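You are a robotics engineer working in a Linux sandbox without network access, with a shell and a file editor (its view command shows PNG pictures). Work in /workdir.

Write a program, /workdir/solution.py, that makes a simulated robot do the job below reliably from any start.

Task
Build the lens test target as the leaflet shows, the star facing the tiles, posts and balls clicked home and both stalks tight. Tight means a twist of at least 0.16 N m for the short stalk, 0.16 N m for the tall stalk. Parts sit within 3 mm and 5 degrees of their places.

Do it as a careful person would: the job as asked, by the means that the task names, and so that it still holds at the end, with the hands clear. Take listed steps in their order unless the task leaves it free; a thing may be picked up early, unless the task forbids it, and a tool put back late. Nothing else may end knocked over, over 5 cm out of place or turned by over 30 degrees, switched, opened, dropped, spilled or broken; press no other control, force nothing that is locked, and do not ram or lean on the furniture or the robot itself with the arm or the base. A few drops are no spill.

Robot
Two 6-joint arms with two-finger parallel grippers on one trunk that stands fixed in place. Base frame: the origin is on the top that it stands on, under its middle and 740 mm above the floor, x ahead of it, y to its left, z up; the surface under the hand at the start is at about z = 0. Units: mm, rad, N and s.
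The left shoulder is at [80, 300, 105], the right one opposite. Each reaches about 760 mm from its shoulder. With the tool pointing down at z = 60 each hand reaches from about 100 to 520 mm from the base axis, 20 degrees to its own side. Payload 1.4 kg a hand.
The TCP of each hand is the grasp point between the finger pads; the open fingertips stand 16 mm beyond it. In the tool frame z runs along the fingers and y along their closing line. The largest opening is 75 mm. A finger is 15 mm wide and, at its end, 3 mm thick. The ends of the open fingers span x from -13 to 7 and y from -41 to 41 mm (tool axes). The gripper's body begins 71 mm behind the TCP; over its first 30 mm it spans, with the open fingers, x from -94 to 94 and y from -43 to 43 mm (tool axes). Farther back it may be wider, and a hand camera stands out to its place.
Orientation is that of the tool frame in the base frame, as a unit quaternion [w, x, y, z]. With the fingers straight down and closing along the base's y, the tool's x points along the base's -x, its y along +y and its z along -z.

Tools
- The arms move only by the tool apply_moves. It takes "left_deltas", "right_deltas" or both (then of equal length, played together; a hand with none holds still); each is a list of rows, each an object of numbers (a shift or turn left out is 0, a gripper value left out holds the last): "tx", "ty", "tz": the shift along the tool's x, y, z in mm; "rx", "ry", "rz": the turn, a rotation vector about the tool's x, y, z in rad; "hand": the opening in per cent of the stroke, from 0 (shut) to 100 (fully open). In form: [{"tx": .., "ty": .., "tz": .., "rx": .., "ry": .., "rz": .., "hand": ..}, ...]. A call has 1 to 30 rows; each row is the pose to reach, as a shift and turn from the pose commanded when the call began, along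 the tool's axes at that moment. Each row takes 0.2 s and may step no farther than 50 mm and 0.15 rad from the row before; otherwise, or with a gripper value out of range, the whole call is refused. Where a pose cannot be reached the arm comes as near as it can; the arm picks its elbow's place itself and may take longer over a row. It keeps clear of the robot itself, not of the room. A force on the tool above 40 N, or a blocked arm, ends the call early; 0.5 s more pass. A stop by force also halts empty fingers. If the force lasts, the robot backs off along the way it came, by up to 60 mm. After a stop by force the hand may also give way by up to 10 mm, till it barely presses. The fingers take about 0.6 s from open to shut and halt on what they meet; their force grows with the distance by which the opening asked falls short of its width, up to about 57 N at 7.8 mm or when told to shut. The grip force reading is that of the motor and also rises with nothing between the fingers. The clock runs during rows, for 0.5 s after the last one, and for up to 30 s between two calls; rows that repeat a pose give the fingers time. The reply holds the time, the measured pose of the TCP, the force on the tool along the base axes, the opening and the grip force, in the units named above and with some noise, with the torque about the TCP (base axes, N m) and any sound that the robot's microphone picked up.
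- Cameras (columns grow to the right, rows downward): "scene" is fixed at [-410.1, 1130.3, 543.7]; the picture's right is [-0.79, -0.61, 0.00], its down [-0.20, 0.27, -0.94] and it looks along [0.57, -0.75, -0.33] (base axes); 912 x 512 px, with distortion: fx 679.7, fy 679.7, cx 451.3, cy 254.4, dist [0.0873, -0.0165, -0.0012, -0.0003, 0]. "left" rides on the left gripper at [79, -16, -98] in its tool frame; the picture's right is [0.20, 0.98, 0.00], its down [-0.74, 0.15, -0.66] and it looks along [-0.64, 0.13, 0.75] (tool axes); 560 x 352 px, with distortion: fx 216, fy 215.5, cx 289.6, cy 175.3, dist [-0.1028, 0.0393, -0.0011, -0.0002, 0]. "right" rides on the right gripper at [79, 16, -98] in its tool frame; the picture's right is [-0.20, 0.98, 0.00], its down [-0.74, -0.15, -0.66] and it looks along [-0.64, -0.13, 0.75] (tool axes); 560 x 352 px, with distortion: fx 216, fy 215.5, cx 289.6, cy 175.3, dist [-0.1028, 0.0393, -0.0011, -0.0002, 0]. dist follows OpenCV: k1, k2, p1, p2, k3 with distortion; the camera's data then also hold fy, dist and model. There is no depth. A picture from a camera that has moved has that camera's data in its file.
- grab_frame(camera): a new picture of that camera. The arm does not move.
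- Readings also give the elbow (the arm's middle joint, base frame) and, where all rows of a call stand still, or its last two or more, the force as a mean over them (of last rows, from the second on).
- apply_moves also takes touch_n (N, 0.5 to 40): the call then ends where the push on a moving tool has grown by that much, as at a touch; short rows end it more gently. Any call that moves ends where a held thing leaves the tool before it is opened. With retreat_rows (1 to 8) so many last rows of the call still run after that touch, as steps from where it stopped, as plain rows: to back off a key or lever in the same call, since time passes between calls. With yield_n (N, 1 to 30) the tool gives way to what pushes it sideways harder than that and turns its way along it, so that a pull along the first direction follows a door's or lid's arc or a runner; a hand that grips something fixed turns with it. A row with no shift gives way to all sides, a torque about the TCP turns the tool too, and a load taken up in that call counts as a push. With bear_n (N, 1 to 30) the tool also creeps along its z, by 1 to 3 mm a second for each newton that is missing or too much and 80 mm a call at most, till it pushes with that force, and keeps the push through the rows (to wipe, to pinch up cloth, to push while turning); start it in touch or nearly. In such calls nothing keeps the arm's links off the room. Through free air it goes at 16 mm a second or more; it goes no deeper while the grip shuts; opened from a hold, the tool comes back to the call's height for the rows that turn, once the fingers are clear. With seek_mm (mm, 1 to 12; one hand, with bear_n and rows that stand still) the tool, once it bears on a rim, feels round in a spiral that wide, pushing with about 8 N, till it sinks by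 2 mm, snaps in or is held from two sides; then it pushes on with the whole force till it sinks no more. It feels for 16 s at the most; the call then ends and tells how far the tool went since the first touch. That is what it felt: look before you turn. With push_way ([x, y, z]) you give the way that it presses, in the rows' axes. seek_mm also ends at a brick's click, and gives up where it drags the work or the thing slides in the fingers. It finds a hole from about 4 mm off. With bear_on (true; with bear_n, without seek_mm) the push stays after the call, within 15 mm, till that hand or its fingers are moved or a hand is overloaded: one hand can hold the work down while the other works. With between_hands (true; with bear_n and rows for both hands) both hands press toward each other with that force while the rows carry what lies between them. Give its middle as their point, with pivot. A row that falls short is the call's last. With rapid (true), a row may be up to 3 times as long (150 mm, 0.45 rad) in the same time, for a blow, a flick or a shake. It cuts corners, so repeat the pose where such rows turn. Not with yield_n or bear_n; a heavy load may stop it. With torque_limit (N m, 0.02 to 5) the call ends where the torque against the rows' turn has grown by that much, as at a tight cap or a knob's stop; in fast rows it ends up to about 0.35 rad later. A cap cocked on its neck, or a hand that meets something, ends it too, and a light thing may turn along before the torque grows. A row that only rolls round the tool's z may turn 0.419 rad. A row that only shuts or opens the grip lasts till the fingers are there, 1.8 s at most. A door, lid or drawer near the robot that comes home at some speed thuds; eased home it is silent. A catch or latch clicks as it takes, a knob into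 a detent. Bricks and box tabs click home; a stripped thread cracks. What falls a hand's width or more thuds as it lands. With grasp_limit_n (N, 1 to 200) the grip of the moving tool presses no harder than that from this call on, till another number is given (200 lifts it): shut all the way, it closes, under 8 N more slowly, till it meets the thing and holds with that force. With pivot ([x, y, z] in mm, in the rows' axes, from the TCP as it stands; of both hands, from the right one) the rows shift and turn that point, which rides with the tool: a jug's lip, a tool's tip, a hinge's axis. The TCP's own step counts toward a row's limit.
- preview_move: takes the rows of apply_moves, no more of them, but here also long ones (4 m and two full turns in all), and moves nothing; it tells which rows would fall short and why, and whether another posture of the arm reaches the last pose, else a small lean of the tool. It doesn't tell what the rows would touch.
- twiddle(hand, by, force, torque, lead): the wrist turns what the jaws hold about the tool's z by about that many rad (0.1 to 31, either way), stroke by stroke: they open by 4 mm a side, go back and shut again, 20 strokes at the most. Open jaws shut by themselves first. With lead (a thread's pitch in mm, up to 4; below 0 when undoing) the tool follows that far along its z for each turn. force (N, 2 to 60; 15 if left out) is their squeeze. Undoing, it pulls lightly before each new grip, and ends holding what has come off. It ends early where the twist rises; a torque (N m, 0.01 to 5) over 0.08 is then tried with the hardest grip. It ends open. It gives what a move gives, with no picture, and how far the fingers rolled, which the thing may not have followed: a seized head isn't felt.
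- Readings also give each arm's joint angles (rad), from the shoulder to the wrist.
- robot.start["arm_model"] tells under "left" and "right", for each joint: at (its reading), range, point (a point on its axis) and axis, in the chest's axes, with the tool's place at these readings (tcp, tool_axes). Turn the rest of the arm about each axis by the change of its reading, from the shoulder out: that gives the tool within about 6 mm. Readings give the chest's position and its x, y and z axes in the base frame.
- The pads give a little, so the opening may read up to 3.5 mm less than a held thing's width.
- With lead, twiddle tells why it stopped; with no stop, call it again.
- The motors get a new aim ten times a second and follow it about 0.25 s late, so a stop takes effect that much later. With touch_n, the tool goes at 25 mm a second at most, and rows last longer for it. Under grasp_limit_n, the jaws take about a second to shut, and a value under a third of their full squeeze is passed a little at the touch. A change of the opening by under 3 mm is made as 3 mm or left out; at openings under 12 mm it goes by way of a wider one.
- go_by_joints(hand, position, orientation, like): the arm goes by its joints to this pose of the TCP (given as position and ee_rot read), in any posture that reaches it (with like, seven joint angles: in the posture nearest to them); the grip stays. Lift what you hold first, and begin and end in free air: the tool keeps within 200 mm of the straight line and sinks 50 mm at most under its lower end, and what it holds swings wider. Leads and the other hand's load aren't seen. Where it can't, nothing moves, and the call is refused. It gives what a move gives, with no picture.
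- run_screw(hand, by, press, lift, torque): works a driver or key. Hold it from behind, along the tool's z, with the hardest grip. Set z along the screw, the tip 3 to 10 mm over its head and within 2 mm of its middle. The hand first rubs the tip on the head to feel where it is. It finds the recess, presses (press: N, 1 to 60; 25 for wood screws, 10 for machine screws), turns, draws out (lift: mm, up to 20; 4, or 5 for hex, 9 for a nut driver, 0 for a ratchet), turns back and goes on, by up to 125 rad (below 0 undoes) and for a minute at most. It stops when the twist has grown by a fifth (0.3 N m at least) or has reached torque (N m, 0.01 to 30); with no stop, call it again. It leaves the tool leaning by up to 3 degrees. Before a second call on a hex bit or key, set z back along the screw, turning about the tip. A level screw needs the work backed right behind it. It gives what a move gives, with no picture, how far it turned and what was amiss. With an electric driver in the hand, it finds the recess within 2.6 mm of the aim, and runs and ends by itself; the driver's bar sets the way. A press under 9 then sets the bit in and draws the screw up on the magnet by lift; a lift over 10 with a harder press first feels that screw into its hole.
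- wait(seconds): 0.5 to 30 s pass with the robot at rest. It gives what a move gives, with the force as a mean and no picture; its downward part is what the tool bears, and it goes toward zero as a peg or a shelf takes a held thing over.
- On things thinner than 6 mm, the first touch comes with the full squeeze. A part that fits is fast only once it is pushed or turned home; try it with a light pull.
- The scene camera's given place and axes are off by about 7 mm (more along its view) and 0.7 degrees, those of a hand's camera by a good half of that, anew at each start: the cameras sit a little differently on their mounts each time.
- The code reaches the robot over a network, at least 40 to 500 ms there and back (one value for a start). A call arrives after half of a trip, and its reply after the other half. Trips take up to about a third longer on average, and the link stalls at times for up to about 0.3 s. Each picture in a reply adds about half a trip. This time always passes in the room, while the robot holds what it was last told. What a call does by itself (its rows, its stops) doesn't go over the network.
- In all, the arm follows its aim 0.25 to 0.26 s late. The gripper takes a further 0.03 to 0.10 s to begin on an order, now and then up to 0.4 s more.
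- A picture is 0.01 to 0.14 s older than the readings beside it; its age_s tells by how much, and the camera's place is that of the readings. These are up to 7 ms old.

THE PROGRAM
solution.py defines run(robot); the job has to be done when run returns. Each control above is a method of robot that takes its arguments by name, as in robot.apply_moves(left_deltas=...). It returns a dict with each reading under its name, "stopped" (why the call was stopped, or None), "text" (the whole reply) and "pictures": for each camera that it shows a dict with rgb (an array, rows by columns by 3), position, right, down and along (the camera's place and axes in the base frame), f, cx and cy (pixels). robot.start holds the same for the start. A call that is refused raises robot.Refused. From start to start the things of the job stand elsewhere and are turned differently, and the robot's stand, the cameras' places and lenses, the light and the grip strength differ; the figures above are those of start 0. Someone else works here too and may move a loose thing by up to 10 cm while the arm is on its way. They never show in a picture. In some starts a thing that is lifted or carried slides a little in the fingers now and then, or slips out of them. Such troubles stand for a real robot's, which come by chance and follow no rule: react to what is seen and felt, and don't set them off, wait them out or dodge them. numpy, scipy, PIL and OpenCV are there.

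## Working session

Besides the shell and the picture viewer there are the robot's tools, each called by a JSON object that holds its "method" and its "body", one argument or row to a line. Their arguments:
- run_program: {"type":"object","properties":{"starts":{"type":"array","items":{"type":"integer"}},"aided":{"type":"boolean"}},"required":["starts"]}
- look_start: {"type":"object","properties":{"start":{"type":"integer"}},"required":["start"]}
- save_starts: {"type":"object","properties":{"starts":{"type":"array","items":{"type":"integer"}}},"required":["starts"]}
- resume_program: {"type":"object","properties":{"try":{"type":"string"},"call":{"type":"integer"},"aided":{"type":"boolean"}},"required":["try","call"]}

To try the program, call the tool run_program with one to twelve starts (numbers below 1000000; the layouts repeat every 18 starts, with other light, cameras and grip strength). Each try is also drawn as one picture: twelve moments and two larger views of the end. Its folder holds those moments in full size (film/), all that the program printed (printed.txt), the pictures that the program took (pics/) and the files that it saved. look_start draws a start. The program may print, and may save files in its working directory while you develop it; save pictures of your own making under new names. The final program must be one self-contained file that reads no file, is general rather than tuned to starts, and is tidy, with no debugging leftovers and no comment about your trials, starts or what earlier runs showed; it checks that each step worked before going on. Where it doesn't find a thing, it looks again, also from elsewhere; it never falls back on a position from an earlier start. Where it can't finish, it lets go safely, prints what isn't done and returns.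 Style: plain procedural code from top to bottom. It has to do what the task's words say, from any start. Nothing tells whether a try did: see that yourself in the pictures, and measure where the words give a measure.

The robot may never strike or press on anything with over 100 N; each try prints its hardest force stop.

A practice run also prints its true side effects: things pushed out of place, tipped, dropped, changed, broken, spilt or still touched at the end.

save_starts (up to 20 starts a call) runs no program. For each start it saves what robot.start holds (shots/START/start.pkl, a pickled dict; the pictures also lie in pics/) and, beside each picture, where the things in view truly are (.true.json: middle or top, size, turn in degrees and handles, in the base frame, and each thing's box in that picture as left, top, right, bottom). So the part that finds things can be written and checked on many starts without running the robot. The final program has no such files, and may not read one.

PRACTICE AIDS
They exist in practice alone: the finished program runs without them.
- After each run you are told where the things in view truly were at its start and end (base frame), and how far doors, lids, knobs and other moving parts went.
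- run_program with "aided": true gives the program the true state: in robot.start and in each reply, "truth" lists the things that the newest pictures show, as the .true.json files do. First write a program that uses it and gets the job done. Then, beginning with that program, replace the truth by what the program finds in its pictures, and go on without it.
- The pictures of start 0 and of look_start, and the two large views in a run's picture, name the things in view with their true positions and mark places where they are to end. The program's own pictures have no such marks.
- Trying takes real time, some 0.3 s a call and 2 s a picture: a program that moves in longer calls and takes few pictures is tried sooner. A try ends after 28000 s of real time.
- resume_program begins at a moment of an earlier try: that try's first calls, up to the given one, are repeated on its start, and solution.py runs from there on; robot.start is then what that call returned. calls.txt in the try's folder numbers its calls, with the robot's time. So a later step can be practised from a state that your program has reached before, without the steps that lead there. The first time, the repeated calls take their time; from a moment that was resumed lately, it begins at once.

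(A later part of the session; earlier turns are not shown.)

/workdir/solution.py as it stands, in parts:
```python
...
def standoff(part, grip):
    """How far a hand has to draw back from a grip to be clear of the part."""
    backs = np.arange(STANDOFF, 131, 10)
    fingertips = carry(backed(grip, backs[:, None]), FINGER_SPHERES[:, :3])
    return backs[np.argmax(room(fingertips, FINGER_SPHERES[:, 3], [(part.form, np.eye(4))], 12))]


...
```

```bash
sed -n 1700,2100p /workdir/solution.py
```

```text
    return cheapest(costs.reshape(len(poses), -1) + np.reshape(extra, (-1, 1)), poses)


def put_costs(world, arm, part, grips, poses, hover):
    """For each of the poses and each grip: the cost of lowering the part there from so high, and leaving it."""
    tools = (poses[:, None] @ grips.at).reshape(-1, 4, 4)
    hover = np.repeat(hover * np.ones(len(poses)), len(grips.at))[:, None] * EZ
    stations = np.stack([tools, shifted(tools, hover / 2), shifted(tools, hover), backed(tools, 30)], 1)
    return strain(world, arm, part, stations, np.tile(grips.width + RELEASE_GAP, len(poses)), grips.ease).reshape(len(poses), -1)


def seat_costs(world, arm, part, grips):
    """For each grip: the cost of seating the part, and the pose in which it is let go.
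    A stalk also needs room to turn, and a ball's neck should be in the camera's clear sight."""
    seats, drops = turned_alike(part, world.base @ part.seat), np.array(CHART_DROPS if part.kind == "chart" else [0])
    seats = shifted(seats, drops[:, None] * EZ)
    usable = (grips.at[:, 2, 2] < -0.99) | (part.kind != "stalk")
    costs = np.full((len(seats), len(usable)), np.inf)
    if usable.any():
        chosen = Record(at=grips.at[usable], width=grips.width[usable], ease=grips.ease)
        costs[:, usable] = put_costs(world, arm, part, chosen, seats, ENTRY[part.kind] + HOVER - drops)
    if part.kind == "stalk":
        costs = costs + sum(np.roll(costs, turns, 0).clip(0, 2) for turns in (1, 2, 3))
    if part.kind == "ball":
        cameras = carry(seats[:, None] @ grips.at, arm.mount[:3, 3])[..., None, :]
        sights = cameras + np.linspace(0, 0.7, 6)[:, None] * (seats[0, :3, 3] + HOVER * EZ - cameras)
        costs = costs + 3 - room(sights, np.linspace(35, 8, 6), loose_things(world, part), 9).clip(0) / 3
        costs = costs + np.interp(unit(carry(grips.at, arm.mount[:3, 3]) - BALL_MIDDLE * EZ)[:, 2], (0.6, 0.87), (0, 5))
    return cheapest(costs + drops[:, None] / 12 + grips.cost, seats)


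def free_spots(world, part, rest):
    """Poses on the open mat or table in which the part could be put down, in random order."""
    others, lying = world.fixtures + known_things(world, part), resting(part.form, rest)
    for _ in range(1500):
        place = np.r_[world.dice.uniform((150, -450), (480, 450)), 0]
        at = pose(place + floor_at(world, place) * EZ, turn(world.dice.uniform(0, 2 * np.pi) * EZ)) @ lying
        spheres = part_spheres(part.form, at)
        round_it = (spheres[:, None, :3] + ring(8, 0, count=4)).reshape(-1, 3)
        if np.ptp(floor_at(world, round_it)) == 0 and room(spheres[None, :, :3], spheres[:, 3], others)[0] > 20:
            yield at


def standoff(part, grip):
    """How far a hand has to draw back from a grip to be clear of the part."""
    backs = np.arange(STANDOFF, 131, 10)
    fingertips = carry(backed(grip, backs[:, None]), FINGER_SPHERES[:, :3])
    return backs[np.argmax(room(fingertips, FINGER_SPHERES[:, 3], [(part.form, np.eye(4))], 12))]


def hands_apart(arms, grips, widths):
    """The gap between two hands at two grips of a part, also while they come and go."""
    hands = [hand_spheres(arm.name, width + WIDE_GAP) for arm, width in zip(arms, widths)]
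    near, far = ([carry(backed(grip, back), hand[:, :3]) for hand, grip in zip(hands, grips)] for back in (0, 25))
    return min((cdist(one, two) - hands[0][:, 3:] - hands[1][:, 3]).min() for one, two in (near, (near[0], far[1]), (far[0], near[1])))


def meeting(world, part, arms, grips):
    """A pose in the air in which one hand can pass the part on to the other, and its cost."""
    places = world.dice.uniform((200, -150, 170), (400, 150, 330), (4000, 3))
    poses = pose(places, Rotation.random(len(places), random_state=world.dice).as_matrix()) @ pose(-part.form.centre)
    solved = [joints_for(arm, np.stack([poses @ grip, backed(poses @ grip, standoff(part, grip))], 1)) for arm, grip in zip(arms, grips)]
    margin = np.min([margins.min(1) for _, margins in solved], 0)
    for index in np.argsort(-margin)[:min(12, (margin > 0.1).sum())]:
        rows = [joints[index] for joints, _ in solved]
        gaps = [arm_room(arm, joints, hand_spheres(arm.name, 40, (part.form, inverse(grip))), obstacles_for(world, arm, part)[:-2])
                for arm, joints, grip in zip(arms, rows, grips)]
        if np.min(gaps) >= 25 and cdist(*[link_centres(arm.name, joints[0]) for arm, joints in zip(arms, rows)]).min() > 150:
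            return 3 * np.clip(1 - margin[index] / 0.25, 0, 1) ** 2, poses[index]
    return np.inf, None


def best_meeting(world, part, giver, firsts, totals, bound):
    """The cheapest hand-over that costs less than a bound, if any. totals: the costs of each first grip with each of the part's."""
    arms, best = (giver, world.arms[OTHER[giver.name]]), Record(cost=bound, at=None)
    tries = 16
    for first, second in zip(*np.unravel_index(np.argsort(totals, None)[:2500], totals.shape)):
        if not totals[first, second] < best.cost or not tries:
            break
        grips = (firsts.at[first], part.grips.at[second])
        clear = hands_apart(arms, grips, (firsts.width[first], part.grips.width[second]))
        if clear > 8:
            cost, at = meeting(world, part, arms, grips)
            cost, tries = cost + totals[first, second] + max(0, 20 - clear) / 6, tries - 1
            if cost < best.cost:
                best = Record(cost=cost, at=at, first=first, second=second)
    return best if best.at is not None else None


def best_way(world, part, loosely):
    """The cheapest way to take a part: straight to its seat, by the other hand, or by a spot on the table.
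    Any part but a ball sits askew in a loose grip, and then goes by the table."""
    arms, grips, spares = list(world.arms.values()), grips_of(part), (LOOSE_GAP,) if loosely else (WIDE_GAP, NARROW_GAP)
    picks = [[pick_costs(world, arm, part, part.at, spare, loosely) for spare in spares] for arm in arms]
    costs = np.array([[cost for cost, _ in row] for row in picks])
    takes, seats = costs.min(1), np.array([seat_costs(world, arm, part, grips)[0] for arm in arms])
    askew = loosely and part.kind != "ball"

    def way(cost, which, grip, spot=None, passing=None):
        spare = costs[which, :, grip].argmin()
        twist = inverse(part.at) @ picks[which][spare][1][grip]
        return Record(cost=cost, arm=arms[which], grip=twist @ grips.at[grip], width=grips.width[grip],
                      opening=grips.width[grip] + spares[spare], standoff=STANDOFF, spot=spot, passing=passing, askew=askew,
                      grasp=inverse(twist @ grips.at[grip] if part.kind == "ball" else grips.at[grip]))

    def lowest(totals):
        return (totals.min(), *np.unravel_index(totals.argmin(), totals.shape))

    best = way(*lowest(takes + (DETOUR if askew else seats.clip(None, DETOUR))))
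    for which in () if loosely or part.kind in ("tile", "ball") else range(2):
        totals = (takes[which] + grips.cost / 2)[:, None] + seats[1 - which] + 3.5
        passing = best_meeting(world, part, arms[which], grips, totals, best.cost)
        best = way(passing.cost, which, passing.first, passing=passing) if passing else best
    for at in itertools.islice(free_spots(world, part, part.rests[0]), 0 if part.kind == "chart" else 30):
        if best.cost < takes.min() + 6:
            break
        rests = np.array([pick_costs(world, arm, part, at, WIDE_GAP)[0] for arm in arms])
        cost, which, grip = lowest(takes + rests + grips.cost + 4 + (rests + seats).min())
        if cost < best.cost:
            best = way(cost, which, grip, spot=at)
    return best


def at_rest(world):
    """The world as it is when both arms are parked."""
    arms = {hand: Record(**dict(vars(arm), joints=mirrored(hand, PARKED))) for hand, arm in world.arms.items()}
    return Record(**dict(vars(world), arms=arms))


def plan_for(world, part):
    plan = best_way(at_rest(world), part, False)
    for enough in () if part.kind in ("chart", "rail") else (14, 18, 22, 26):
        if plan.cost > enough:
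            plan = min(plan, best_way(at_rest(world), part, True), key=lambda way: way.cost)
    if not np.isfinite(plan.cost):
        raise Failed(f"no grip reaches the {part.name}")
    plan.arm = world.arms[plan.arm.name]
    return plan


# ---------------------------------------------------------------- seeing what a hand holds

def nearest_alike(part, at, other):
    """Of the poses in which the part fills the same place, the one that is turned most like another."""
    if part.form.round_z:
        return pose(at[:3, 3], swing(other[:3, 2], at[:3, 2]) @ other[:3, :3])
    poses = turned_alike(part, at)
    return poses[np.linalg.norm(gap(poses, other)[:, 3:], axis=1).argmin()]


def slides_of(part, tool, at):
    """Poses to which a held part may have swung or slid between the pads: near ones and far ones."""
    down = tool[:3, :3] @ unit(0.01 * EZ - tool[2, :3] * [1, 0, 1])
    hinge = pose(carry(at, BALL_MIDDLE * EZ) if part.kind == "ball" else tool[:3, 3])
    swung = hinge @ spin(tool[:3, 1], np.array([0, -7, 7, -20, 20, -35, 35, -50, 50]) * DEG) @ inverse(hinge) @ at
    far = swung[3:] if part.kind == "ball" else [shifted(start, slide * down) for start in swung[:3] for slide in (14, 20, 26)]
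    return [*swung[:3], *(shifted(at, slide * down) for slide in (-4, 4, 9))], far


def fit_held(world, arm, views, tool):
    """Finds how the part sits in the fingers of a hand at this tool pose, also if it has slid there.
    The hand's own camera sees the chart edge on, which is too little to tell a slide."""
    part, screens, expected = arm.load, known_things(world), tool @ arm.taken
    result = fit_print(views, tool @ arm.grasp, screens) if part.kind == "chart" else None
    if result and result.support > 0.7:
        arm.grasp = arm.taken = inverse(tool) @ result.at
        return
    axes = np.kron(np.eye(2), tool[:3, :3])
    held = axes @ belief((2, 0.5, 2), (1, 3, 1)) @ axes.T if len(views) > 1 else belief(0.5, 0.6)
    result = fit_shape(part.form, tool @ arm.grasp, views, (4, 3, 2, 2), held, expected, screens)
    free = axes @ belief((5, 0.5, 5), (25, 25, 25) if part.kind == "ball" else (1, 10, 1)) @ axes.T
    nears, fars = slides_of(part, tool, expected)
    slid = fits(part.form, nears, views, (7, 5, 3, 2), free, expected, screens) if part.kind != "chart" or len(views) > 1 else result
    if part.kind not in ("tile", "chart"):
        far = fits(part.form, fars, views, (7, 5, 3, 2), free, None, screens)
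        slid = far if far.support > slid.support + 0.08 else slid
    if slid.support > max(result.support + 0.03 if len(views) > 1 else result.support * 1.15 + 0.08, 0.3):
        result, arm.taken = slid, inverse(tool) @ slid.at
    arm.grasp = inverse(tool) @ result.at


def gauge(world):
    """The base with the posts and stalks that stand in it."""
    standing = [part for part in world.parts if part.placed and part.kind in ("post", "stalk")]
    solids = BASE.solids + [moved(piece, part.seat[:3, 3]) for part in standing for piece in part.form.solids]
    return shape(solids, BASE.rims), [(part.form, part.at) for part in world.parts if part.at is not None and part not in standing]


def fit_gauge(world, view):
    """Fits the base in a view: near where the arm's readings put it and, failing that, as if it had been pushed aside."""
    form, screens = gauge(world)
    screens += [(arm.load.form, held_pose(arm)) for arm in world.arms.values() if arm.load]
    middle = world.base @ pose(form.centre)
    lever = carried_over(middle[:3, 3] - view.at[:3, 3])
    doubt = lever @ np.linalg.inv(belief(2, 0.5)) @ lever.T
    result = fit_shape(form, world.base, [view], (6, 4, 3, 2, 2), np.linalg.inv(doubt), None, screens)
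    for enough, spread, count in ((0.65, doubt, 10), (0.5, doubt + np.diag([8, 8, 0, 0, 0, 2.5 * DEG]) ** 2, 30)):
        if result.support < enough and (result.count > 150 or spread is doubt):
            starts = nudge(middle, world.dice.multivariate_normal(np.zeros(6), 1.5 * spread, count)) @ pose(-form.centre)
            again = fits(form, [result.at, *starts], [view], (6, 4, 3, 2, 2), np.linalg.inv(spread), world.base, screens)
            result = again if spread is doubt or again.support > 0.55 else result
    return result


def move_base(world, views, slide):
    """Slides the base and what stands in it. The mat and what lies on it go along, if the views show that."""
    change = nudge(world.base, slide * [1, 1, 0, 0, 0, 1]) @ inverse(world.base)
    stayed, went = (fit_shape(MAT, at, views, (3, 2), belief(1, 0.2), None, [(BASE, change @ world.base)]).support
                    for at in (world.mat, change @ world.mat))
    for part in world.parts:
        if part.at is not None and (part.placed or went > stayed and floor_at(world, part.at[:3, 3]) > 0):
            part.at = change @ part.at
    world.base, world.mat = change @ world.base, change @ world.mat if went > stayed else world.mat
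    world.floors = floors_of(world)


def find_base(world):
    """Looks for the base anew after it went astray."""
    views = look_round(world, carry(world.base, 30 * EZ))
    starts = nudge(guess_base(views), world.dice.normal(size=(40, 6)) * [7, 7, 0, 0, 0, 3 * DEG])
    result = fits(gauge(world)[0], [world.base, *starts], views, (10, 7, 5, 3, 2), belief((15, 15, 0.5), (0.1, 0.1, 6)))
    if result.support < 0.4:
        raise Failed("the base is nowhere to be seen")
    move_base(world, views, gap(result.at, world.base))
    world.astray = False


def anchor(world, views):
    """Corrects the views' poses by where they show the base, and gives the first one's correction.
    The arms' calibration learns from them."""
    results = [fit_gauge(world, view) for view in views]
    if any(result.count > 200 for result in results) and all(result.support < 0.36 for result in results):
        world.astray = True
        raise Failed("the base is not where it was")
    good = [(view, result) for view, result in zip(views, results) if result.support > 0.55 and result.count > 120]
    slide = np.median([gap(result.at, world.base) for _, result in good] or [np.zeros(6)], 0)
    if np.linalg.norm(slide * [1, 1, 0, 0, 0, 150]) > 4.5:
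        move_base(world, views, slide)
    for view, result in good:
        sightings = world.arms[view.hand].sightings
        if all(np.abs(old.joints - view.joints).max() > 0.15 for old in sightings):
            sightings.append(Record(joints=view.joints, play=view.play, base=world.base, seen=inverse(view.at) @ result.at,
                                    noise=np.linalg.inv(result.info + belief(15, 3))))
    patches = [world.base @ inverse(result.at) if result.support > 0.3 else np.eye(4) for result in results]
    for view, patch in zip(views, patches):
        view.at, view.screens[0] = patch @ view.at, (view.screens[0][0], patch @ view.screens[0][1])
    return patches[0] if views else np.eye(4)


# ---------------------------------------------------------------- taking a part

def spot_again(world, arm, part, loose):
    """Fits a part in a new close view and, if it lies loose, makes sure that it still is where it was.
    Of a part that has been found a second time, clear edges are enough."""
    view, prior = snap(world, arm), belief((2, 2, 0.6), (1, 1, 6)) if loose else belief(1.2, 1)
    starts = [shifted(part.at, aside * tool_now(arm)[:3, 1]) for aside in (0, -4, 4)]
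    result = appraise(world, part, starts, [view], prior, 0.01, rounds=1)
    if loose and result.support < 0.72:
        starts = shifted(part.at, np.vstack([ring(7, 0, count=6), ring(14, 0, count=12)]))
        nearby = appraise(world, part, starts, [view], belief((4, 4, 0.6), (1, 1, 15)), 0.01)
        if nearby.support > max(0.6, result.support + 0.15):
            part.at, part.lost, part.shunned = settled(world, part, nearby.at), False, part.shunned[:-1]
            raise Failed(f"the {part.name} lies a little aside")
    clear = credible(part, result) or len(part.shunned) > 1 and result.support > 0.45
    if clear and np.linalg.norm(carry(result.at, part.form.centre) - carry(part.at, part.form.centre)) < 9:
        part.at = squared(world, part, nearest_alike(part, result.at, part.at))
    elif loose:
        raise Failed(f"the {part.name} is not where it was")


def pinch(world, arm, tool, width, name, back=STANDOFF):
    """Takes the open fingers straight on to a tool pose and shuts them on something so wide. Else they open and draw back.
    The joints' friction can feel like a touch, so the hand goes on after one for as long as it gets further."""
    opening = arm.width
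    glide(world, arm, backed(tool, 24))
    settle(world, arm, backed(tool, 24), 1.6)
    left, stalls = 24, 0
    while left > 2.5 and stalls < 2:
        touched = glide(world, arm, tool, 5, touch_n=12)["stopped"]
        left, before = (inverse(tool_now(arm)) @ tool)[2, 3] if touched else 0, left
        stalls += left > before - 2
    if left < 4:
        settle(world, arm, tool, 1.6)
    if left < 4 and np.linalg.norm(gap(tool, tool_now(arm))[:3]) < 7:
        set_fingers(world, arm, 0)
        if max(width - 4.5, 1) < arm.width < width + 2.5:
            return
        set_fingers(world, arm, max(opening, arm.width + RELEASE_GAP))
    glide(world, arm, backed(tool, back))
    raise Failed(f"the fingers did not get the {name}")


def grip(world, part, plan, loose):
    """Goes to a part, looks at it and shuts the fingers on it.
    If that fails, the part counts as lost and the grip is shunned from then on."""
    arm, tool, part.last, part.lost = plan.arm, part.at @ plan.grip, part.at[:3, 3], True
    part.shunned.append((arm.name, tool))
    travel(world, arm, joints_for(arm, backed(tool, plan.standoff))[0], plan.opening)
    spot_again(world, arm, part, loose)
    tool = part.at @ plan.grip
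    pinch(world, arm, tool, plan.width, part.name, plan.standoff)
    part.shunned.pop()
    grasp = pose(-(inverse(tool) @ tool_now(arm))[:3, 3] * [1, 0, 1]) @ spin(EY, -gap(inverse(tool) @ tool_now(arm), np.eye(4))[4])
    arm.load, arm.held_width, part.at, part.lost = part, arm.width, None, False
    arm.grasp = arm.taken = grasp @ plan.grasp


def check_hold(world, arm, witnesses=()):
    fit_held(world, arm, [snap(world, one) for one in (arm, *witnesses)], tool_now(arm))
    arm.taken = arm.grasp


def let_go(world, arm, back=30):
    """Opens the fingers a little and draws them back off the part. Gives the pose in which it was left."""
    at = held_pose(arm)
    set_fingers(world, arm, arm.width + 1 + RELEASE_GAP)
    arm.load = None
    glide(world, arm, backed(tool_now(arm), back))
    return at


def lift(world, arm):
    """Lifts the gripped part. If it jams in its holder, the hand yields to where it has been pulled, and tries again."""
    part, height = arm.load, tool_now(arm)[2, 3] + LIFT
    for _ in range(4):
        drive_to(world, arm, shifted(tool_now(arm), (height - tool_now(arm)[2, 3]) * EZ), 9)
        if tool_now(arm)[2, 3] > height - 10:
            return
        drive_to(world, arm, shifted(tool_now(arm), np.clip(0.3 * arm.force * [1, 1, 0], -2, 2) - 3 * EZ), 9)
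    part.at, part.lost = let_go(world, arm), True
    raise Failed(f"the {part.name} did not come along")


def take(world, part, plan):
    park(world, world.arms[OTHER[plan.arm.name]])
    grip(world, part, plan, not in_holder(world, part, part.at[:3, 3]))
    lift(world, plan.arm)
    check_hold(world, plan.arm)


def holding(arm):
    """The present grip, as a list of one."""
    return Record(at=inverse(arm.grasp)[None], width=np.array([arm.width + 1]), cost=0, ease=2.5)


def carry_to(world, arm, at):
    travel(world, arm, joints_for(arm, at @ inverse(arm.grasp))[0])


def new_meeting(world, giver):
    """A hand-over from the present grip: if it can be, to a grip with which the other hand can seat the part."""
    part, calm = giver.load, at_rest(world)
    costs = np.minimum(seat_costs(calm, calm.arms[OTHER[giver.name]], part, part.grips)[0], 20 + part.grips.cost)
    passing = best_meeting(calm, part, calm.arms[giver.name], holding(giver), costs[None], np.inf)
    if passing is None:
        raise Failed(f"the other hand cannot take the {part.name}")
    return passing


def hand_over(world, giver, passing):
    """Passes what one hand holds to the other."""
    part, taker = giver.load, world.arms[OTHER[giver.name]]
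    park(world, taker)
    carry_to(world, giver, passing.at)
    check_hold(world, giver)
    part.at = nearest_alike(part, held_pose(giver), passing.at)
    tool, width = part.grips.at[passing.second], part.grips.width[passing.second]
    try:
        grip(world, part, Record(arm=taker, grip=tool, grasp=inverse(tool), width=width, opening=width + WIDE_GAP,
                                 standoff=standoff(part, tool)), False)
    finally:
        part.at = None
    let_go(world, giver, standoff(part, inverse(giver.grasp)))
    park(world, giver)
    check_hold(world, taker)
    return taker


# ---------------------------------------------------------------- putting a part down or in

# For each kind of part: how deep it is first lowered into its seat, and how deep it has to get to count as entered.
PROBES = {"tile": (8, 1.5), "post": (9, 4.5), "chart": (7, 2.5), "rail": (8, 3.5), "ramp": (8, 1.5), "stalk": (THREAD_LEAD_IN, 3.25),
          "ball": (8.5, 4.25)}
LEAST_SWEEP = 15 * DEG


def aim_held(world, arm, at, pace=4):
    """In touch with something: aims the held part at a true pose."""
    drive_to(world, arm, at @ inverse(arm.grasp), pace)


def set_down(world, arm, planned):
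    """Puts the held part on the table: at the planned spot, if there is one and the hand reaches it, else at a free one.
    Where the fingers are in the way, it is let go a little above the spot."""
    part, best, drops = arm.load, (np.inf, None), np.array([0, 5, 10, 20])
    spots = (spot for rest in part.rests for spot in itertools.islice(free_spots(world, part, rest), 60))
    for spot in itertools.chain([] if planned is None else [planned], spots):
        poses = turned_alike(part, spot) if part.form.round_z else spot[None]
        poses = shifted(poses[:, None], drops[:, None] * EZ).reshape(-1, 4, 4)
        costs = put_costs(world, arm, part, holding(arm), poses, HOVER)[:, 0] + np.resize(drops, len(poses))
        best = min(best, (costs.min(), poses[costs.argmin()]), key=lambda pair: pair[0])
```

```bash
sed -n 2100,2475p /workdir/solution.py
```

```text
        best = min(best, (costs.min(), poses[costs.argmin()]), key=lambda pair: pair[0])
        if best[0] < (10 if spot is planned else 2.5):
            break
    cost, spot = best
    if not np.isfinite(cost):
        raise Failed(f"there is no place to put the {part.name} down")
    carry_to(world, arm, shifted(spot, HOVER * EZ))
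    check_hold(world, arm)
    for height in (4, -2):
        creep(world, arm, shifted(spot, height * EZ))
    aim_held(world, arm, shifted(spot, max(height_over(arm, spot), 0) * EZ))
    part.at, part.lost = settled(world, part, let_go(world, arm)), False


def witness_merits(world, arm, cameras):
    """How well each pose of the other hand's camera shows the held part's foot and the base, across the holding hand's line of sight."""
    other, part, at, merits = world.arms[OTHER[arm.name]], arm.load, held_pose(arm), []
    blind, foot = unit((tool_now(arm) @ arm.mount)[:3, 3] - at[:3, 3]), part_spheres(part.form, at)[:, :3]
    foot = foot[foot[:, 2] < foot[:, 2].min() + (90 if part.kind == "chart" else 30)]
    points, globes = np.vstack([foot, carry(world.base, BASE.point[::20])]), [(shape([s]), at) for s in part.form.solids if s.ball]
    screens = arm_shapes(arm) + world.trunk + loose_things(world) + globes
    for camera in cameras:
        sight, local = camera[:3, 3] - at[:3, 3], carry(inverse(camera), points)
        seen = unscreened(Record(at=camera), points, screens + [(fingers(other.name, 13), camera @ inverse(other.mount))])
        seen &= (np.abs(local[:, :2]) < local[:, 2:] * (1.1, 0.75)).all(1)
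        across = 1 - max((unit(sight) @ blind) ** 2, (unit(sight) @ at[:3, 1]) ** 2 * (part.kind == "rail"))
        if part.kind == "chart":
            across = np.interp(-unit(sight) @ at[:3, 0], (0.35, 0.6, 0.8, 1), (0, 1, 1, 0.6))
        slant = np.interp(unit(sight)[2], (0.15, 0.4, 0.6, 1), (0.1, 1, 1, 0.2))
        merits.append(seen[:len(foot)].mean() ** 3 * (0.2 + seen[len(foot):].mean()) * across * slant / np.linalg.norm(sight))
    return merits


def call_witness(world, arm):
    """Brings the other hand's camera to where it shows best what the holding hand's camera cannot, clear of that hand's way down."""
    other, part, at = world.arms[OTHER[arm.name]], arm.load, held_pose(arm)
    joints, cameras = viewpoints(world, other, at[:3, 3], 185, 400, 1200, 30 * DEG)
    lowered = [(form, shifted(place, -share * (ENTRY[part.kind] + HOVER) * EZ))
               for form, place in arm_shapes(arm, BERTH) + [(part.form, at)] for share in (0.5, 1)]
    clear = arm_room(other, joints, hand_spheres(other.name, 13), lowered) > 12 if len(joints) else []
    for index in np.argsort(witness_merits(world, arm, cameras[clear]))[::-1][:3]:
        with contextlib.suppress(NoWay):
            travel(world, other, joints[clear][index], 13)
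            return [other]
    return []


def line_up(world, arm, seat, witnesses):
    """Looks at the held part and its seat (a pose on the base). Gives the seat's pose as this arm's readings have it."""
    views = [snap(world, one) for one in [arm] + witnesses]
    patch = anchor(world, views)
    fit_held(world, arm, views, patch @ tool_now(arm))
    return inverse(patch) @ nearest_alike(arm.load, world.base @ seat, patch @ held_pose(arm))


def height_over(arm, seat):
    """How high the held part is over its seat, with what the links give way unread under its push."""
    at, (_, points, axes) = held_pose(arm), arm_chain(arm.name, arm.joints)
    give = (np.cross(at[:3, 3] - points, EZ) * axes).sum(1) ** 2 @ LINK_GIVE / 1000
    return at[2, 3] - seat[2, 3] + give * max(arm.force[2] - 2, 0)


def creep(world, arm, at):
    """Lowers the held part to a pose, mending half of what it is off, as the arm's steps scatter."""
    miss = gap(at, held_pose(arm))
    glide(world, arm, nudge(held_pose(arm), miss * [0.6, 0.6, 1, 0.7, 0.7, 0.7]) @ inverse(arm.grasp), 3)


def foot_height(arm, seat):
    """How high the highest corner of the held part's foot is over its seat; inf if a corner is off to a side."""
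    corners = oblong(0, 0, 0, *(arm.load.form.high - arm.load.form.low)[:2])
    misses = carry(held_pose(arm), corners) - carry(seat, corners)
    return misses[:, 2].max() if np.abs(misses[:, :2]).max() < 4.5 else np.inf


def turning_rows(arm, at, angle):
    """Rows of joints that turn the held part clockwise about its axis, from a pose on."""
    curve = joints_for(arm, at @ spin(EZ, -np.linspace(0, angle, 36)) @ inverse(arm.grasp), arm.play)[0]
    return np.vstack([curve[0], spaced(arm, curve, 10)])


def enter(world, arm, goal, entry):
    """Lowers the held part a little way into the mouth of its seat, and tells whether it got there.
    A stalk that hangs on its stud is turned to and fro, so that it slips on."""
    depth, enough = PROBES[arm.load.kind]
    glide(world, arm, shifted(goal, (entry + 8) * EZ) @ inverse(arm.grasp))
    for height in (6, 4, 2, -depth):
        if arm.force[2] > 16:
            return False
        creep(world, arm, shifted(goal, (entry + height) * EZ))
    if arm.load.kind == "stalk" and height_over(arm, goal) > entry - enough:
        rows = turning_rows(arm, shifted(goal, (entry - depth) * EZ), LEAST_SWEEP)
        send(world, arm, np.vstack(2 * [rows, rows[::-1]]), start=arm.aim)
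    return height_over(arm, goal) < entry - enough


def sink(world, arm, goal, entry):
    """Takes the entered part down as far as it goes, and eases the hand. Posts and balls are pressed to make them click."""
    part, snaps = arm.load, world.snaps
    for height in np.linspace(held_pose(arm)[2, 3] - goal[2, 3], -2.5, 2 + int(entry / 24))[1:]:
        aim_held(world, arm, shifted(goal, height * EZ))
        if height_over(arm, goal) > max(height, 0) + 5:
            break
    if part.kind in FASTENINGS:
        press(world, arm, goal @ inverse(arm.grasp), goal[:3, 3], (5, 10, 14, 18, 22) if part.kind == "post" else (5, 10))
        part.fast = world.snaps > snaps
    elif height_over(arm, goal) > 4:
        stuck = shifted(goal, height_over(arm, goal) * EZ)
        press(world, arm, stuck @ inverse(arm.grasp), stuck[:3, 3], (3, 6))
    left = 0 if part.kind in FASTENINGS else max(held_pose(arm)[2, 3] - goal[2, 3], 0)
    aim_held(world, arm, shifted(goal, left * EZ), 8)


def try_seat(world, arm, seat, goal, entry, witnesses):
    """One try to get the held part home. As parts can swing in the fingers unfelt, pictures have the last word."""
    part = arm.load
    if not enter(world, arm, goal, entry):
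        return False
    if part.kind == "stalk":
        return True
    if part.kind == "chart":
        goal = line_up(world, arm, seat, witnesses)
        if foot_height(arm, goal) > entry - PROBES["chart"][1]:
            return False
    sink(world, arm, goal, entry)
    if part.fast or part.kind == "tile" and height_over(arm, goal) < 3.3:
        return True
    return foot_height(arm, line_up(world, arm, seat, witnesses)) < 0.65 * entry


def insert(world, arm, seat):
    """Lowers the held part into its seat; seat may be a pose above it, from which the part slides home.
    Where it meets the rim, both hands look again and it is tried a little to each side.
    Gives the seat's pose as the arm's readings have it."""
    part, witnesses = arm.load, []
    entry = (world.base @ part.seat)[2, 3] + ENTRY[part.kind] - seat[2, 3]
    carry_to(world, arm, shifted(seat, (entry + HOVER) * EZ))
    seat = inverse(world.base) @ seat
    for attempt in range(16):
        if attempt in (6, 11) or not witnesses and attempt in (0, 1, 3)[part.kind == "tile":]:
            witnesses = call_witness(world, arm) or witnesses
        goal = line_up(world, arm, seat, witnesses)
        aside = 0.6 * np.sqrt(max(attempt - 1, 0)) * np.array([np.cos(2.4 * attempt), np.sin(2.4 * attempt), np.sin(1.7 * attempt)])
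        aside *= 0.5 if part.kind == "chart" else 1
        if try_seat(world, arm, seat, nudge(goal, np.r_[aside[:2], 0, 0, 0, 0.4 * aside[2] / part.form.radius]), entry, witnesses):
            return goal
        aim_held(world, arm, shifted(goal, (max(entry + 2, height_over(arm, goal)) + 6) * EZ), 6)
    raise Failed(f"the {part.name} does not go in")


def roll_range(world, arm, seat):
    """The longest run of clockwise turns of a stalk on its stud that the hand can follow."""
    turns = -np.arange(144) * 5 * DEG
    free = put_costs(world, arm, arm.load, holding(arm), seat @ spin(EZ, turns[:72]), STUD_HEIGHT + HOVER)[:, 0] < 4
    runs = [list(run) for clear, run in itertools.groupby(range(144), lambda index: free[index % 72]) if clear]
    return turns[max(runs, key=len, default=[0])[:36]]


def screw_on(world, arm, seat):
    """Sets the held stalk on its stud and screws it down by its shaft, stroke by stroke, till the twist rises twice in a row."""
    turns, other = roll_range(at_rest(world), arm, seat), world.arms[OTHER[arm.name]]
    if np.ptp(turns) < LEAST_SWEEP:
        raise Failed(f"there is no room to turn the {arm.load.name}")
    goal = insert(world, arm, seat @ spin(EZ, turns[0]))
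    goal = shifted(goal, (STUD_HEIGHT - THREAD_LEAD_IN) * EZ)
    aim_held(world, arm, goal)
    with contextlib.suppress(NoWay):
        travel(world, other, mirrored(other.name, PARKED))
    rows, opening, stops = turning_rows(arm, goal, np.ptp(turns)), arm.width + 9, 0
    for turned in np.arange(0, 7, np.ptp(turns) / (2 * np.pi)):
        reply = retrace(world, arm, rows, **({"torque_limit": 0.18} if turned > 3 else {}))
        stops = stops + 1 if reply["stopped"] else 0
        if stops == 2:
            break
        set_fingers(world, arm, opening)
        retrace(world, arm, rows[::-1])
        set_fingers(world, arm, 0)


# ---------------------------------------------------------------- checking a part and making it fast

def sits_home(world, part, views):
    """Whether the views show the part in its place; None if they show too little of that place."""
    seat, screens = nearest_alike(part, world.base @ part.seat, part.at), known_things(world, part)

    def near(at):
        miss = gap(at @ pose(part.form.centre), nearest_alike(part, seat, at) @ pose(part.form.centre))
        return np.linalg.norm(miss[:3]) < 3 and np.linalg.norm(miss[3:]) < 5 * DEG

    if part.kind == "chart":
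        seen = fit_print(views, seat, screens)
        return seen and bool(seen.support > 0.5 and near(seen.at))
    home = fit_shape(part.form, seat, views, (3, 2, 2), belief(0.6, 0.8), None, screens, 0.5)
    if home.count < 25:
        return None
    starts = [home.at] + [nudge(seat, (x, y, ENTRY[part.kind], 0, 0, 0)) for x, y in ((0, 0), (3, 3), (3, -3), (-3, 3), (-3, -3))]
    free = fits(part.form, starts, views, (6, 4, 3, 2), belief(4, 7), None, screens)
    return bool(home.support > 0.48 and (near(free.at) or home.support > (0.75 if len(views) > 2 else 0.9) * free.support))


def check_seated(world, part, views):
    """Makes sure from these anchored views, or in doubt from new ones all round, that a part sits in its place.
    Else it counts as lying loose somewhere near."""
    for _ in range(2):
        if views and sits_home(world, part, views):
            return
        views = look_round(world, part.at[:3, 3])
        anchor(world, views)
    if sits_home(world, part, views) is False:
        part.placed, part.lost, part.last = False, True, part.at[:3, 3]
        raise Failed(f"the {part.name} does not sit in its place")


def approach(world, part, paths, stations, opening):
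    """Brings the better hand up to the best of several paths of tool poses, given in the frame of a part on the base.
    Gives that arm, and that path as the arm's readings have it."""
    arms = list(world.arms.values())
    costs = np.array([strain(at_rest(world), arm, part, part.at @ stations, np.full(len(paths), opening)) for arm in arms])
    costs += 3 * (1 + paths[:, 0, 2, 2]) + world.dice.uniform(0, 0.2, costs.shape)
    which, best = np.unravel_index(costs.argmin(), costs.shape)
    if not np.isfinite(costs.min()):
        raise Failed(f"no hand gets at the {part.name}")
    park(world, arms[1 - which])
    travel(world, arms[which], joints_for(arms[which], backed(part.at @ paths[best, 0], STANDOFF))[0], opening)
    patch = anchor(world, [snap(world, arms[which])])
    return arms[which], inverse(patch) @ part.at @ paths[best]


def push_home(world, part):
    """Presses a post or a ball from above with the fingertips, one on each side of its top, till it clicks."""
    top = (POST_HEIGHT if part.kind == "post" else BALL_MIDDLE + 18) * EZ
    grips = np.array([grip[0] for grip in pinches((0,), 0, [(*top, 14.6, 0)], range(-30, 31, 10))])
    paths = (turned_alike(part, np.eye(4))[:, None] @ grips).reshape(-1, 1, 4, 4)
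    arm, (tool,) = approach(world, part, paths, np.concatenate([paths, backed(paths, STANDOFF)], 1), 12)
    snaps = world.snaps
    glide(world, arm, shifted(tool, 6 * EZ))
    settle(world, arm, shifted(tool, 6 * EZ), 1.4)
    glide(world, arm, tool, 3)
    press(world, arm, tool, carry(tool, (-1, 0, 14.6)), range(4, 37, 4))
    drive_to(world, arm, shifted(tool, 25 * EZ), 12)
    part.fast = world.snaps > snaps
    if not part.fast:
        check_seated(world, part, [])
        raise Failed(f"the {part.name} does not click home")


def tighten(world, part):
    """Takes a stalk by its knurled foot and turns it in small steps, till the twist shows that it is tight.
    A stroke with open fingers tells how much of that twist is the joints' friction."""
    grips = np.array([grip[0] for grip in pinches(np.arange(0, 360, 7.5), FOOT_WIDTH, [(0, 0, 9, 9, 0)], range(0, 46, 5))])
    grips = grips[room(carry(grips, BODY_SPHERES[:, :3]), BODY_SPHERES[:, 3], [(part.form, np.eye(4))]) > 8]
    paths, opening = spin(EZ, -np.arange(8) * 3 * DEG) @ grips[:, None], FOOT_WIDTH + 11
    marks = paths[:, [0, 3, 7]]
    arm, path = approach(world, part, paths, np.concatenate([marks, backed(marks, 18), backed(marks, STANDOFF)], 1), opening)
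    rows = joints_for(arm, path)[0]
    pinch(world, arm, path[0], FOOT_WIDTH, part.name)
    set_fingers(world, arm, opening)
    idle = np.mean([drive(world, arm, row, 2)[arm.name + "_moment"][2] for row in rows[:5]][2:])
    for stroke in range(20):
        retrace(world, arm, rows[::-2])
        drive(world, arm, rows[0], 2)
        set_fingers(world, arm, 0)
        twists = []
        while len(twists) < len(rows) - 1 and max(twists, default=0) < 2 * TIGHT:
            twists.append(drive(world, arm, rows[1 + len(twists)], 2)[arm.name + "_moment"][2] - idle)
        set_fingers(world, arm, opening)
        part.fast = max(twists) >= 2 * TIGHT or stroke > 1 and np.median(twists) > 1.25 * TIGHT
        if part.fast:
            break
    glide(world, arm, backed(tool_now(arm), 30))
    if not part.fast:
        raise Failed(f"the {part.name} does not get tight")
    print(f"The {part.name} took a twist of {max(twists):.2f} N m.")


# ---------------------------------------------------------------- the job

FASTENINGS = {"post": push_home, "ball": push_home, "stalk": tighten}


def holder_of(world, part):
    return next((arm for arm in world.arms.values() if arm.load is part), None)


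def move_part(world, part):
    """Takes a part one stage on: into its seat, or to where it can be gripped for that.
    A part that is still held after a mishap gets a new grip: the chart from the other hand, any other on the table."""
    for arm in world.arms.values():
        calibrate(arm)
    arm, spot = holder_of(world, part), None
    afresh = arm is not None
    if not afresh:
        if part.at is None or part.lost:
            find(world, part)
        plan = plan_for(world, part)
        take(world, part, plan)
        arm, spot, afresh = hand_over(world, plan.arm, plan.passing) if plan.passing else plan.arm, plan.spot, plan.askew
    elif part.kind == "chart":
        check_hold(world, arm, call_witness(world, arm))
        arm, afresh = hand_over(world, arm, new_meeting(world, arm)), False
    (cost,), (seat,) = seat_costs(at_rest(world), arm, part, holding(arm))
    park(world, world.arms[OTHER[arm.name]])
    if afresh or spot is not None or not np.isfinite(cost):
        if part.kind != "chart":
            set_down(world, arm, spot)
        return
    (screw_on if part.kind == "stalk" else insert)(world, arm, seat)
    let_go(world, arm)
    part.placed, part.at, part.lost = True, nearest_alike(part, world.base @ part.seat, seat), False
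    if not part.fast:
        views = [snap(world, one) for one in world.arms.values() if one is arm or not is_parked(one)]
        anchor(world, views)
        check_seated(world, part, views)


def build_in(world, part):
    """Puts a part in its place and makes it fast, starting over after each mishap."""
    for _ in range(14):
        try:
            if world.astray and not holder_of(world, part):
                find_base(world)
            if not part.placed:
                move_part(world, part)
            if part.placed and not part.fast and part.kind in FASTENINGS:
                FASTENINGS[part.kind](world, part)
            if part.placed:
                return
        except world.mishaps as trouble:
            print(f"While working on the {part.name}: {trouble}.")
    raise Failed(f"the {part.name} could not be put in")


def survey(world):
    """Finds the base and the parts."""
    rise(world)
    views = [view for arm in world.arms.values() for view in tour(world, arm)]
    park(world, world.arms["right"])
    take_stock(world, views)
    take_stock_again(world, views + [view for hand in ("right", "left") for view in study_base(world, world.arms[hand])])


def stand_clear(world):
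    """Puts down whatever the hands still hold and parks both arms."""
    for arm in world.arms.values():
        with contextlib.suppress(*world.mishaps):
            if arm.load:
                set_down(world, arm, None)
        with contextlib.suppress(*world.mishaps):
            park(world, arm)


def inspect(world):
    """Looks at the finished target from all round, and tells whether the parts that only rest in it are still there."""
    views = look_round(world, carry(world.base, 30 * EZ))
    anchor(world, views)
    for part in world.parts:
        if not part.fast:
            with contextlib.suppress(Failed):
                check_seated(world, part, views)
    return all(part.placed for part in world.parts)


def run(robot):
    world = new_world(robot)
    try:
        survey(world)
        for _ in range(2):
            for part in world.parts:
                build_in(world, part)
            if inspect(world):
                break
    except world.mishaps as trouble:
        print(f"Stopped: {trouble}.")
    stand_clear(world)
    missing = [part.name for part in world.parts if not part.placed or part.kind in FASTENINGS and not part.fast]
    print("Not done: " + ", ".join(missing) + "." if missing else "The lens test target is built.")
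```

```bash
cd /workdir; python3 - <<'E'
import ast,collections,builtins
src=open('solution.py').read();t=ast.parse(src)
loads=collections.Counter(n.id for n in ast.walk(t) if isinstance(n,ast.Name) and isinstance(n.ctx,ast.Load))
top=[]
for n in t.body:
    if isinstance(n,(ast.FunctionDef,ast.ClassDef)): top.append(n.name)
    elif isinstance(n,ast.Assign):
        for tg in n.targets: top+= [x.id for x in ast.walk(tg) if isinstance(x,ast.Name)]
    elif isinstance(n,(ast.Import,ast.ImportFrom)): top+=[(a.asname or a.name) for a in n.names]
print('unused top',[x for x in top if not loads[x]])
print('dups',[x for x,c in collections.Counter(top).items() if c>1])
for f in t.body:
    if isinstance(f,ast.FunctionDef):
        st={n.id for n in ast.walk(f) if isinstance(n,ast.Name) and isinstance(n.ctx,ast.Store)}|{a.arg for n in ast.walk(f) if isinstance(n,ast.arguments) for a in n.args+([n.kwarg] if n.kwarg else [])}|{n.name for n in ast.walk(f) if isinstance(n,(ast.FunctionDef,ast.ExceptHandler)) and n is not f and n.name}
        ld={n.id for n in ast.walk(f) if isinstance(n,ast.Name) and isinstance(n.ctx,ast.Load)}
        u=st-ld-{'_'}
        if u: print(f.name,'unused',u)
        und=ld-st-set(top)-set(dir(builtins))
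        if und: print(f.name,'undefined',und)
        sh=st&set(top)
        if sh: print(f.name,'shadows',sh)
E
grep -n "# dev" src/*.py | head -50; cat dev/t_common.py dev/t_full.py
```

```text
unused top []
dups []
screened shadows {'enter'}
fit_shape shadows {'anchor'}
fits shadows {'anchor'}
route shadows {'rise'}
measure_mount shadows {'anchor'}
search_plate unused {'row'}
standoff shadows {'grip'}
hands_apart shadows {'grip'}
meeting shadows {'grip'}
best_way shadows {'grip'}
roll_range shadows {'run'}
push_home shadows {'grip'}
tighten shadows {'grip'}
src/60_motion.py:68:        trace("  settle", miss[:3], miss[3:] / DEG)  # dev
src/60_motion.py:109:        trace("  press", force, arm.force, "joints off", (arm.joints - wanted) * 1000, "trim", trim[3:] * 1000, "lead", np.linalg.norm(gap(arm_chain(arm.name, aim)[0], held)[:3]))  # dev
src/60_motion.py:208:        trace("get clear", count)  # dev
src/60_motion.py:227:            trace("travel", arm.name, len(stops)) if stops else None  # dev
src/76_find.py:38:            trace("found", part.name, result.score, result.score and result.at[:3, 3])  # dev
src/76_find.py:58:    trace("plate", part.name, result.score, result.support, result.score and result.at[:3, 3])  # dev
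src/76_find.py:84:        trace("found", part.name, result.score, result.score and result.at[:3, 3])  # dev
src/76_find.py:104:        trace("FIND", part.name, stage, len(views), part.at is not None and part.at[:3, 3])  # dev
src/76_find.py:135:            trace("again", part.name, result.score, result.score and gap(result.at, part.at) / [1, 1, 1, DEG, DEG, DEG])  # dev
src/82_hold.py:25:    if result: trace("print", result.support, result.count, gap(result.at, tool @ arm.grasp) / [1, 1, 1, DEG, DEG, DEG])  # dev
src/82_hold.py:37:        trace("far", far.support, gap(far.at, expected) / [1, 1, 1, DEG, DEG, DEG])  # dev
src/82_hold.py:39:    trace("in hand", result.support, result.count, gap(result.at, expected) / [1, 1, 1, DEG, DEG, DEG], "free", slid.support, gap(slid.at, expected) / [1, 1, 1, DEG, DEG, DEG], view=views[0], items=[(part.form, slid.at), (part.form, result.at)])  # dev
src/82_hold.py:42:        trace("SLID")  # dev
src/82_hold.py:66:    trace("base", result.support, result.count, gap(result.at, world.base) / [1, 1, 1, DEG, DEG, DEG], view=view, items=[(form, result.at)])  # dev
src/82_hold.py:72:    trace("BASE MOVED", slide / [1, 1, 1, DEG, DEG, DEG])  # dev
src/82_hold.py:88:    trace("find base", result.support)  # dev
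src/84_take.py:9:    trace("spot", part.name, result.score, result.score and result.support, result.score and gap(result.at, part.at) / [1, 1, 1, DEG, DEG, DEG], view=view, items=[(part.form, getattr(result, "at", part.at))])  # dev
src/84_take.py:81:        trace("JAM", arm.force, height - tool_now(arm)[2, 3])  # dev
src/86_put.py:75:    if witnesses: trace("witness", view=views[1], items=[(gauge(world)[0], world.base), (arm.load.form, patch @ held_pose(arm))])  # dev
src/86_put.py:83:    trace("over", gap(at, seat) / [1, 1, 1, DEG, DEG, DEG], "F", arm.force, "->", at[2, 3] - seat[2, 3] + give * max(arm.force[2] - 2, 0))  # dev
src/86_put.py:90:    trace("  creep", miss / [1, 1, 1, DEG, DEG, DEG])  # dev
src/86_put.py:98:    trace("foot", misses[:, 2], np.abs(misses[:, :2]).max(0))  # dev
src/86_put.py:188:    trace("range", turns[[0, -1]] / DEG)  # dev
src/86_put.py:199:        trace("stroke", turned, reply[arm.name + "_moment"][2], reply["stopped"], gap(held_pose(arm), goal)[:3], arm.force)  # dev
src/88_finish.py:9:        trace("miss", part.name, miss / [1, 1, 1, DEG, DEG, DEG])  # dev
src/88_finish.py:14:        if seen: trace("seated", part.name, seen.support, seen.count, view=views[0], items=[(part.form, seen.at)])  # dev
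src/88_finish.py:21:    trace("seated", part.name, home.support, home.count, "free", free.support, view=views[0], items=[(part.form, free.at), (part.form, home.at)])  # dev
src/88_finish.py:45:    trace("approach", arms[which].name, costs.min(), paths[best, 0, :3, 2])  # dev
src/88_finish.py:92:        trace("twists", idle, np.array(twists) * 100)  # dev
src/90_run.py:23:        trace("PLAN", part.name, plan.arm.name, plan.cost, "spot" if plan.spot is not None else "meet" if plan.passing else "direct", plan.grip[:3, 3], plan.grip[:3, 2])  # dev
src/90_run.py:47:        _save(world, part.name)  # dev
src/90_run.py:59:            trace("TROUBLE", part.name, trouble)  # dev
import pickle as _pk, time as _tm, os as _os, json as _js
_log = open('trace.txt', 'w'); _N = [0, 0]
def _fmt(a):
    if isinstance(a, (float, np.floating)): return '%.2f' % a
    if isinstance(a, np.ndarray): return '[' + ' '.join('%.1f' % x for x in a.ravel()) + ']'
    return str(a)
def trace(*a, view=None, items=()):
    tag = ''
    if view is not None:
        _N[1] += 1; tag = ' <v%d>' % _N[1]; _os.makedirs('v', exist_ok=True)
        d = {k: x for k, x in vars(view).items() if k not in ('tint', 'screens', 'blockers')}
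        names = {id(BASE): 'BASE'}; names.update({id(p.form): p.name for p in _W[0].parts})
        _pk.dump((d, view.screens[0][1], [(names.get(id(f), f), at) for f, at in items]), open('v/%d.pkl' % _N[1], 'wb'))
    _log.write('%d ' % _N[0] + ' '.join(map(_fmt, a)) + tag + '\n'); _log.flush()
class _Proxy:
    def __init__(s, r): s._r = r; s.start = r.start; s.Refused = r.Refused; s.f = open('replies.txt', 'w'); s.p = open('calls.pkl', 'wb')
    def __getattr__(s, k):
        def call(**kw):
            t = _tm.time(); r = getattr(s._r, k)(**kw); _N[0] += 1
            _pk.dump((_N[0], k, kw, {a: b for a, b in r.items() if a != 'pictures'}), s.p); s.p.flush()
            opt = {a: b for a, b in kw.items() if not a.endswith('deltas')}
            s.f.write('#%d %s %s (%.1fs real)\n%s\n' % (_N[0], k, opt, _tm.time() - t, r['text'])); s.f.flush()
            extra = [l for l in r['text'].splitlines() if not l.startswith(('clock', 'left_', 'right_', 'chest'))]
            if k != 'grab_frame':
                h = 'left' if 'left_deltas' in kw or kw.get('hand') == 'left' else 'right'
                if opt or r['stopped'] or len(extra) > 1: trace('   >', k, opt, 'F', np.array(r[h + '_force']), 'w', r[h + '_width'], '|'.join(extra)[:330])
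            return r
        return call
_W = [None]
def _save(world, tag):
    r, m = world.robot, world.mishaps; world.robot = world.mishaps = None; _os.makedirs('w', exist_ok=True)
    _pk.dump((world, _N[0]), open('w/%d.pkl' % _N[0], 'wb')); world.robot, world.mishaps = r, m; trace('== saved', tag)
def _renew(world):
    olds = {p.name: p for p in world.parts}; world.parts = []
    for new in new_parts():
        old = olds[new.name]; keep = {k: getattr(old, k) for k in ('at', 'placed', 'last', 'hint', 'lost', 'fast', 'shunned') if hasattr(old, k)}
        keep.setdefault('fast', old.placed and old.kind in FASTENINGS)
        old.__dict__.pop('grips', None); old.__dict__.update(vars(new), **keep); world.parts.append(old); grips_of(old)
    for arm in world.arms.values(): arm.balks = getattr(arm, 'balks', 0)
    world.astray = getattr(world, 'astray', False)
    world.mat = getattr(world, 'mat', world.base); world.snaps = getattr(world, 'snaps', 0)
    world.trunk = [(POLE, np.eye(4))] + [(PEDESTAL, pose(arm_foot(hand))) for hand in SIDE]
    world.floors = [(TABLE, np.eye(4)), (MAT, world.mat), (HOLDERS, world.mat), (BASE, world.base)]
    world.fixtures = world.trunk + [(LEAFLET, world.mat), (OUTSKIRTS, world.mat)]
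    return world
def _load(path, robot):
    world, n = _pk.load(open(path, 'rb')); world.robot = robot; world.mishaps = (Failed, robot.Refused, ValueError); _N[0] = n; _renew(world)
    for arm in world.arms.values(): arm.joints = read_joints(arm.name, robot.start) if 'left_position' in robot.start else arm.joints
    return world
_CFG = _js.load(open('/workdir/dev/cfg.json')) if _os.path.exists('/workdir/dev/cfg.json') else {}
import traceback as _tb
_run,_survey,_new_world,_build_in=run,survey,new_world,build_in
def run(robot):
    global survey,new_world,build_in
    robot=_Proxy(robot)
    def new_world(robot):
        _W[0]=_load(_CFG['resume'],robot) if _CFG.get('resume') else _new_world(robot)
        return _W[0]
    if _CFG.get('resume'): survey=lambda world: None
    def build_in(world,part):
        k=world.parts.index(part)
        if k>_CFG.get('upto',99): raise Failed('enough')
        if k in _CFG.get('parts',range(18)) and not (part.placed and (part.fast or part.kind not in FASTENINGS)): _build_in(world,part)
    try: _run(robot)
    except Exception:
        trace(_tb.format_exc().replace('\n','\n%d '%_N[0]));print('CRASH',_tb.format_exc()[-200:])
    _save(_W[0],'end')
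```

```bash
cd /workdir/src; 
sed -i -E 's/\banchor\(world/anchor_views(world/g; s/\bgrip\(world/grip_part(world/g; s/\benter\(world/enter_seat(world/g; s/\brise\(world/raise_hands(world/g' *.py
sed -i 's/runs = \[list(run) for clear, run in itertools.groupby/runs = [list(group) for clear, group in itertools.groupby/' 86_put.py
grep -n -A1 "grip_part(world, part, Record" 84_take.py
python3 - <<'E'
p='/workdir/src/84_take.py';s=open(p).read()
old="""                                 standoff=standoff(part, tool)), False)"""
assert old in s
s=s.replace(old,"""                                      standoff=standoff(part, tool)), False)""")
open(p,'w').write(s)
E
cd ../dev; python3 build.py final; cd ..; diff <(cat src_043/[0-9]*.py) <(cat src/[0-9]*.py) | grep '^>' ; awk 'length>140' solution.py | wc -l; python3 -c "import solution; print(solution.run)"; rm -rf __pycache__; md5sum solution.py
```

```text
122:        grip_part(world, part, Record(arm=taker, grip=tool, grasp=inverse(tool), width=width, opening=width + WIDE_GAP,
123-                                 standoff=standoff(part, tool)), False)
> def raise_hands(world):
> def anchor_views(world, views):
> def grip_part(world, part, plan, loose):
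>     grip_part(world, part, plan, not in_holder(world, part, part.at[:3, 3]))
>         grip_part(world, part, Record(arm=taker, grip=tool, grasp=inverse(tool), width=width, opening=width + WIDE_GAP,
>                                       standoff=standoff(part, tool)), False)
>     patch = anchor_views(world, views)
> def enter_seat(world, arm, goal, entry):
>     if not enter_seat(world, arm, goal, entry):
>     runs = [list(group) for clear, group in itertools.groupby(range(144), lambda index: free[index % 72]) if clear]
>         anchor_views(world, views)
>     patch = anchor_views(world, [snap(world, arms[which])])
>         anchor_views(world, views)
>     raise_hands(world)
>     anchor_views(world, views)
0
<function run at 0x7f8accebbe20>
710bef583ea47163121987acee587202  solution.py
```

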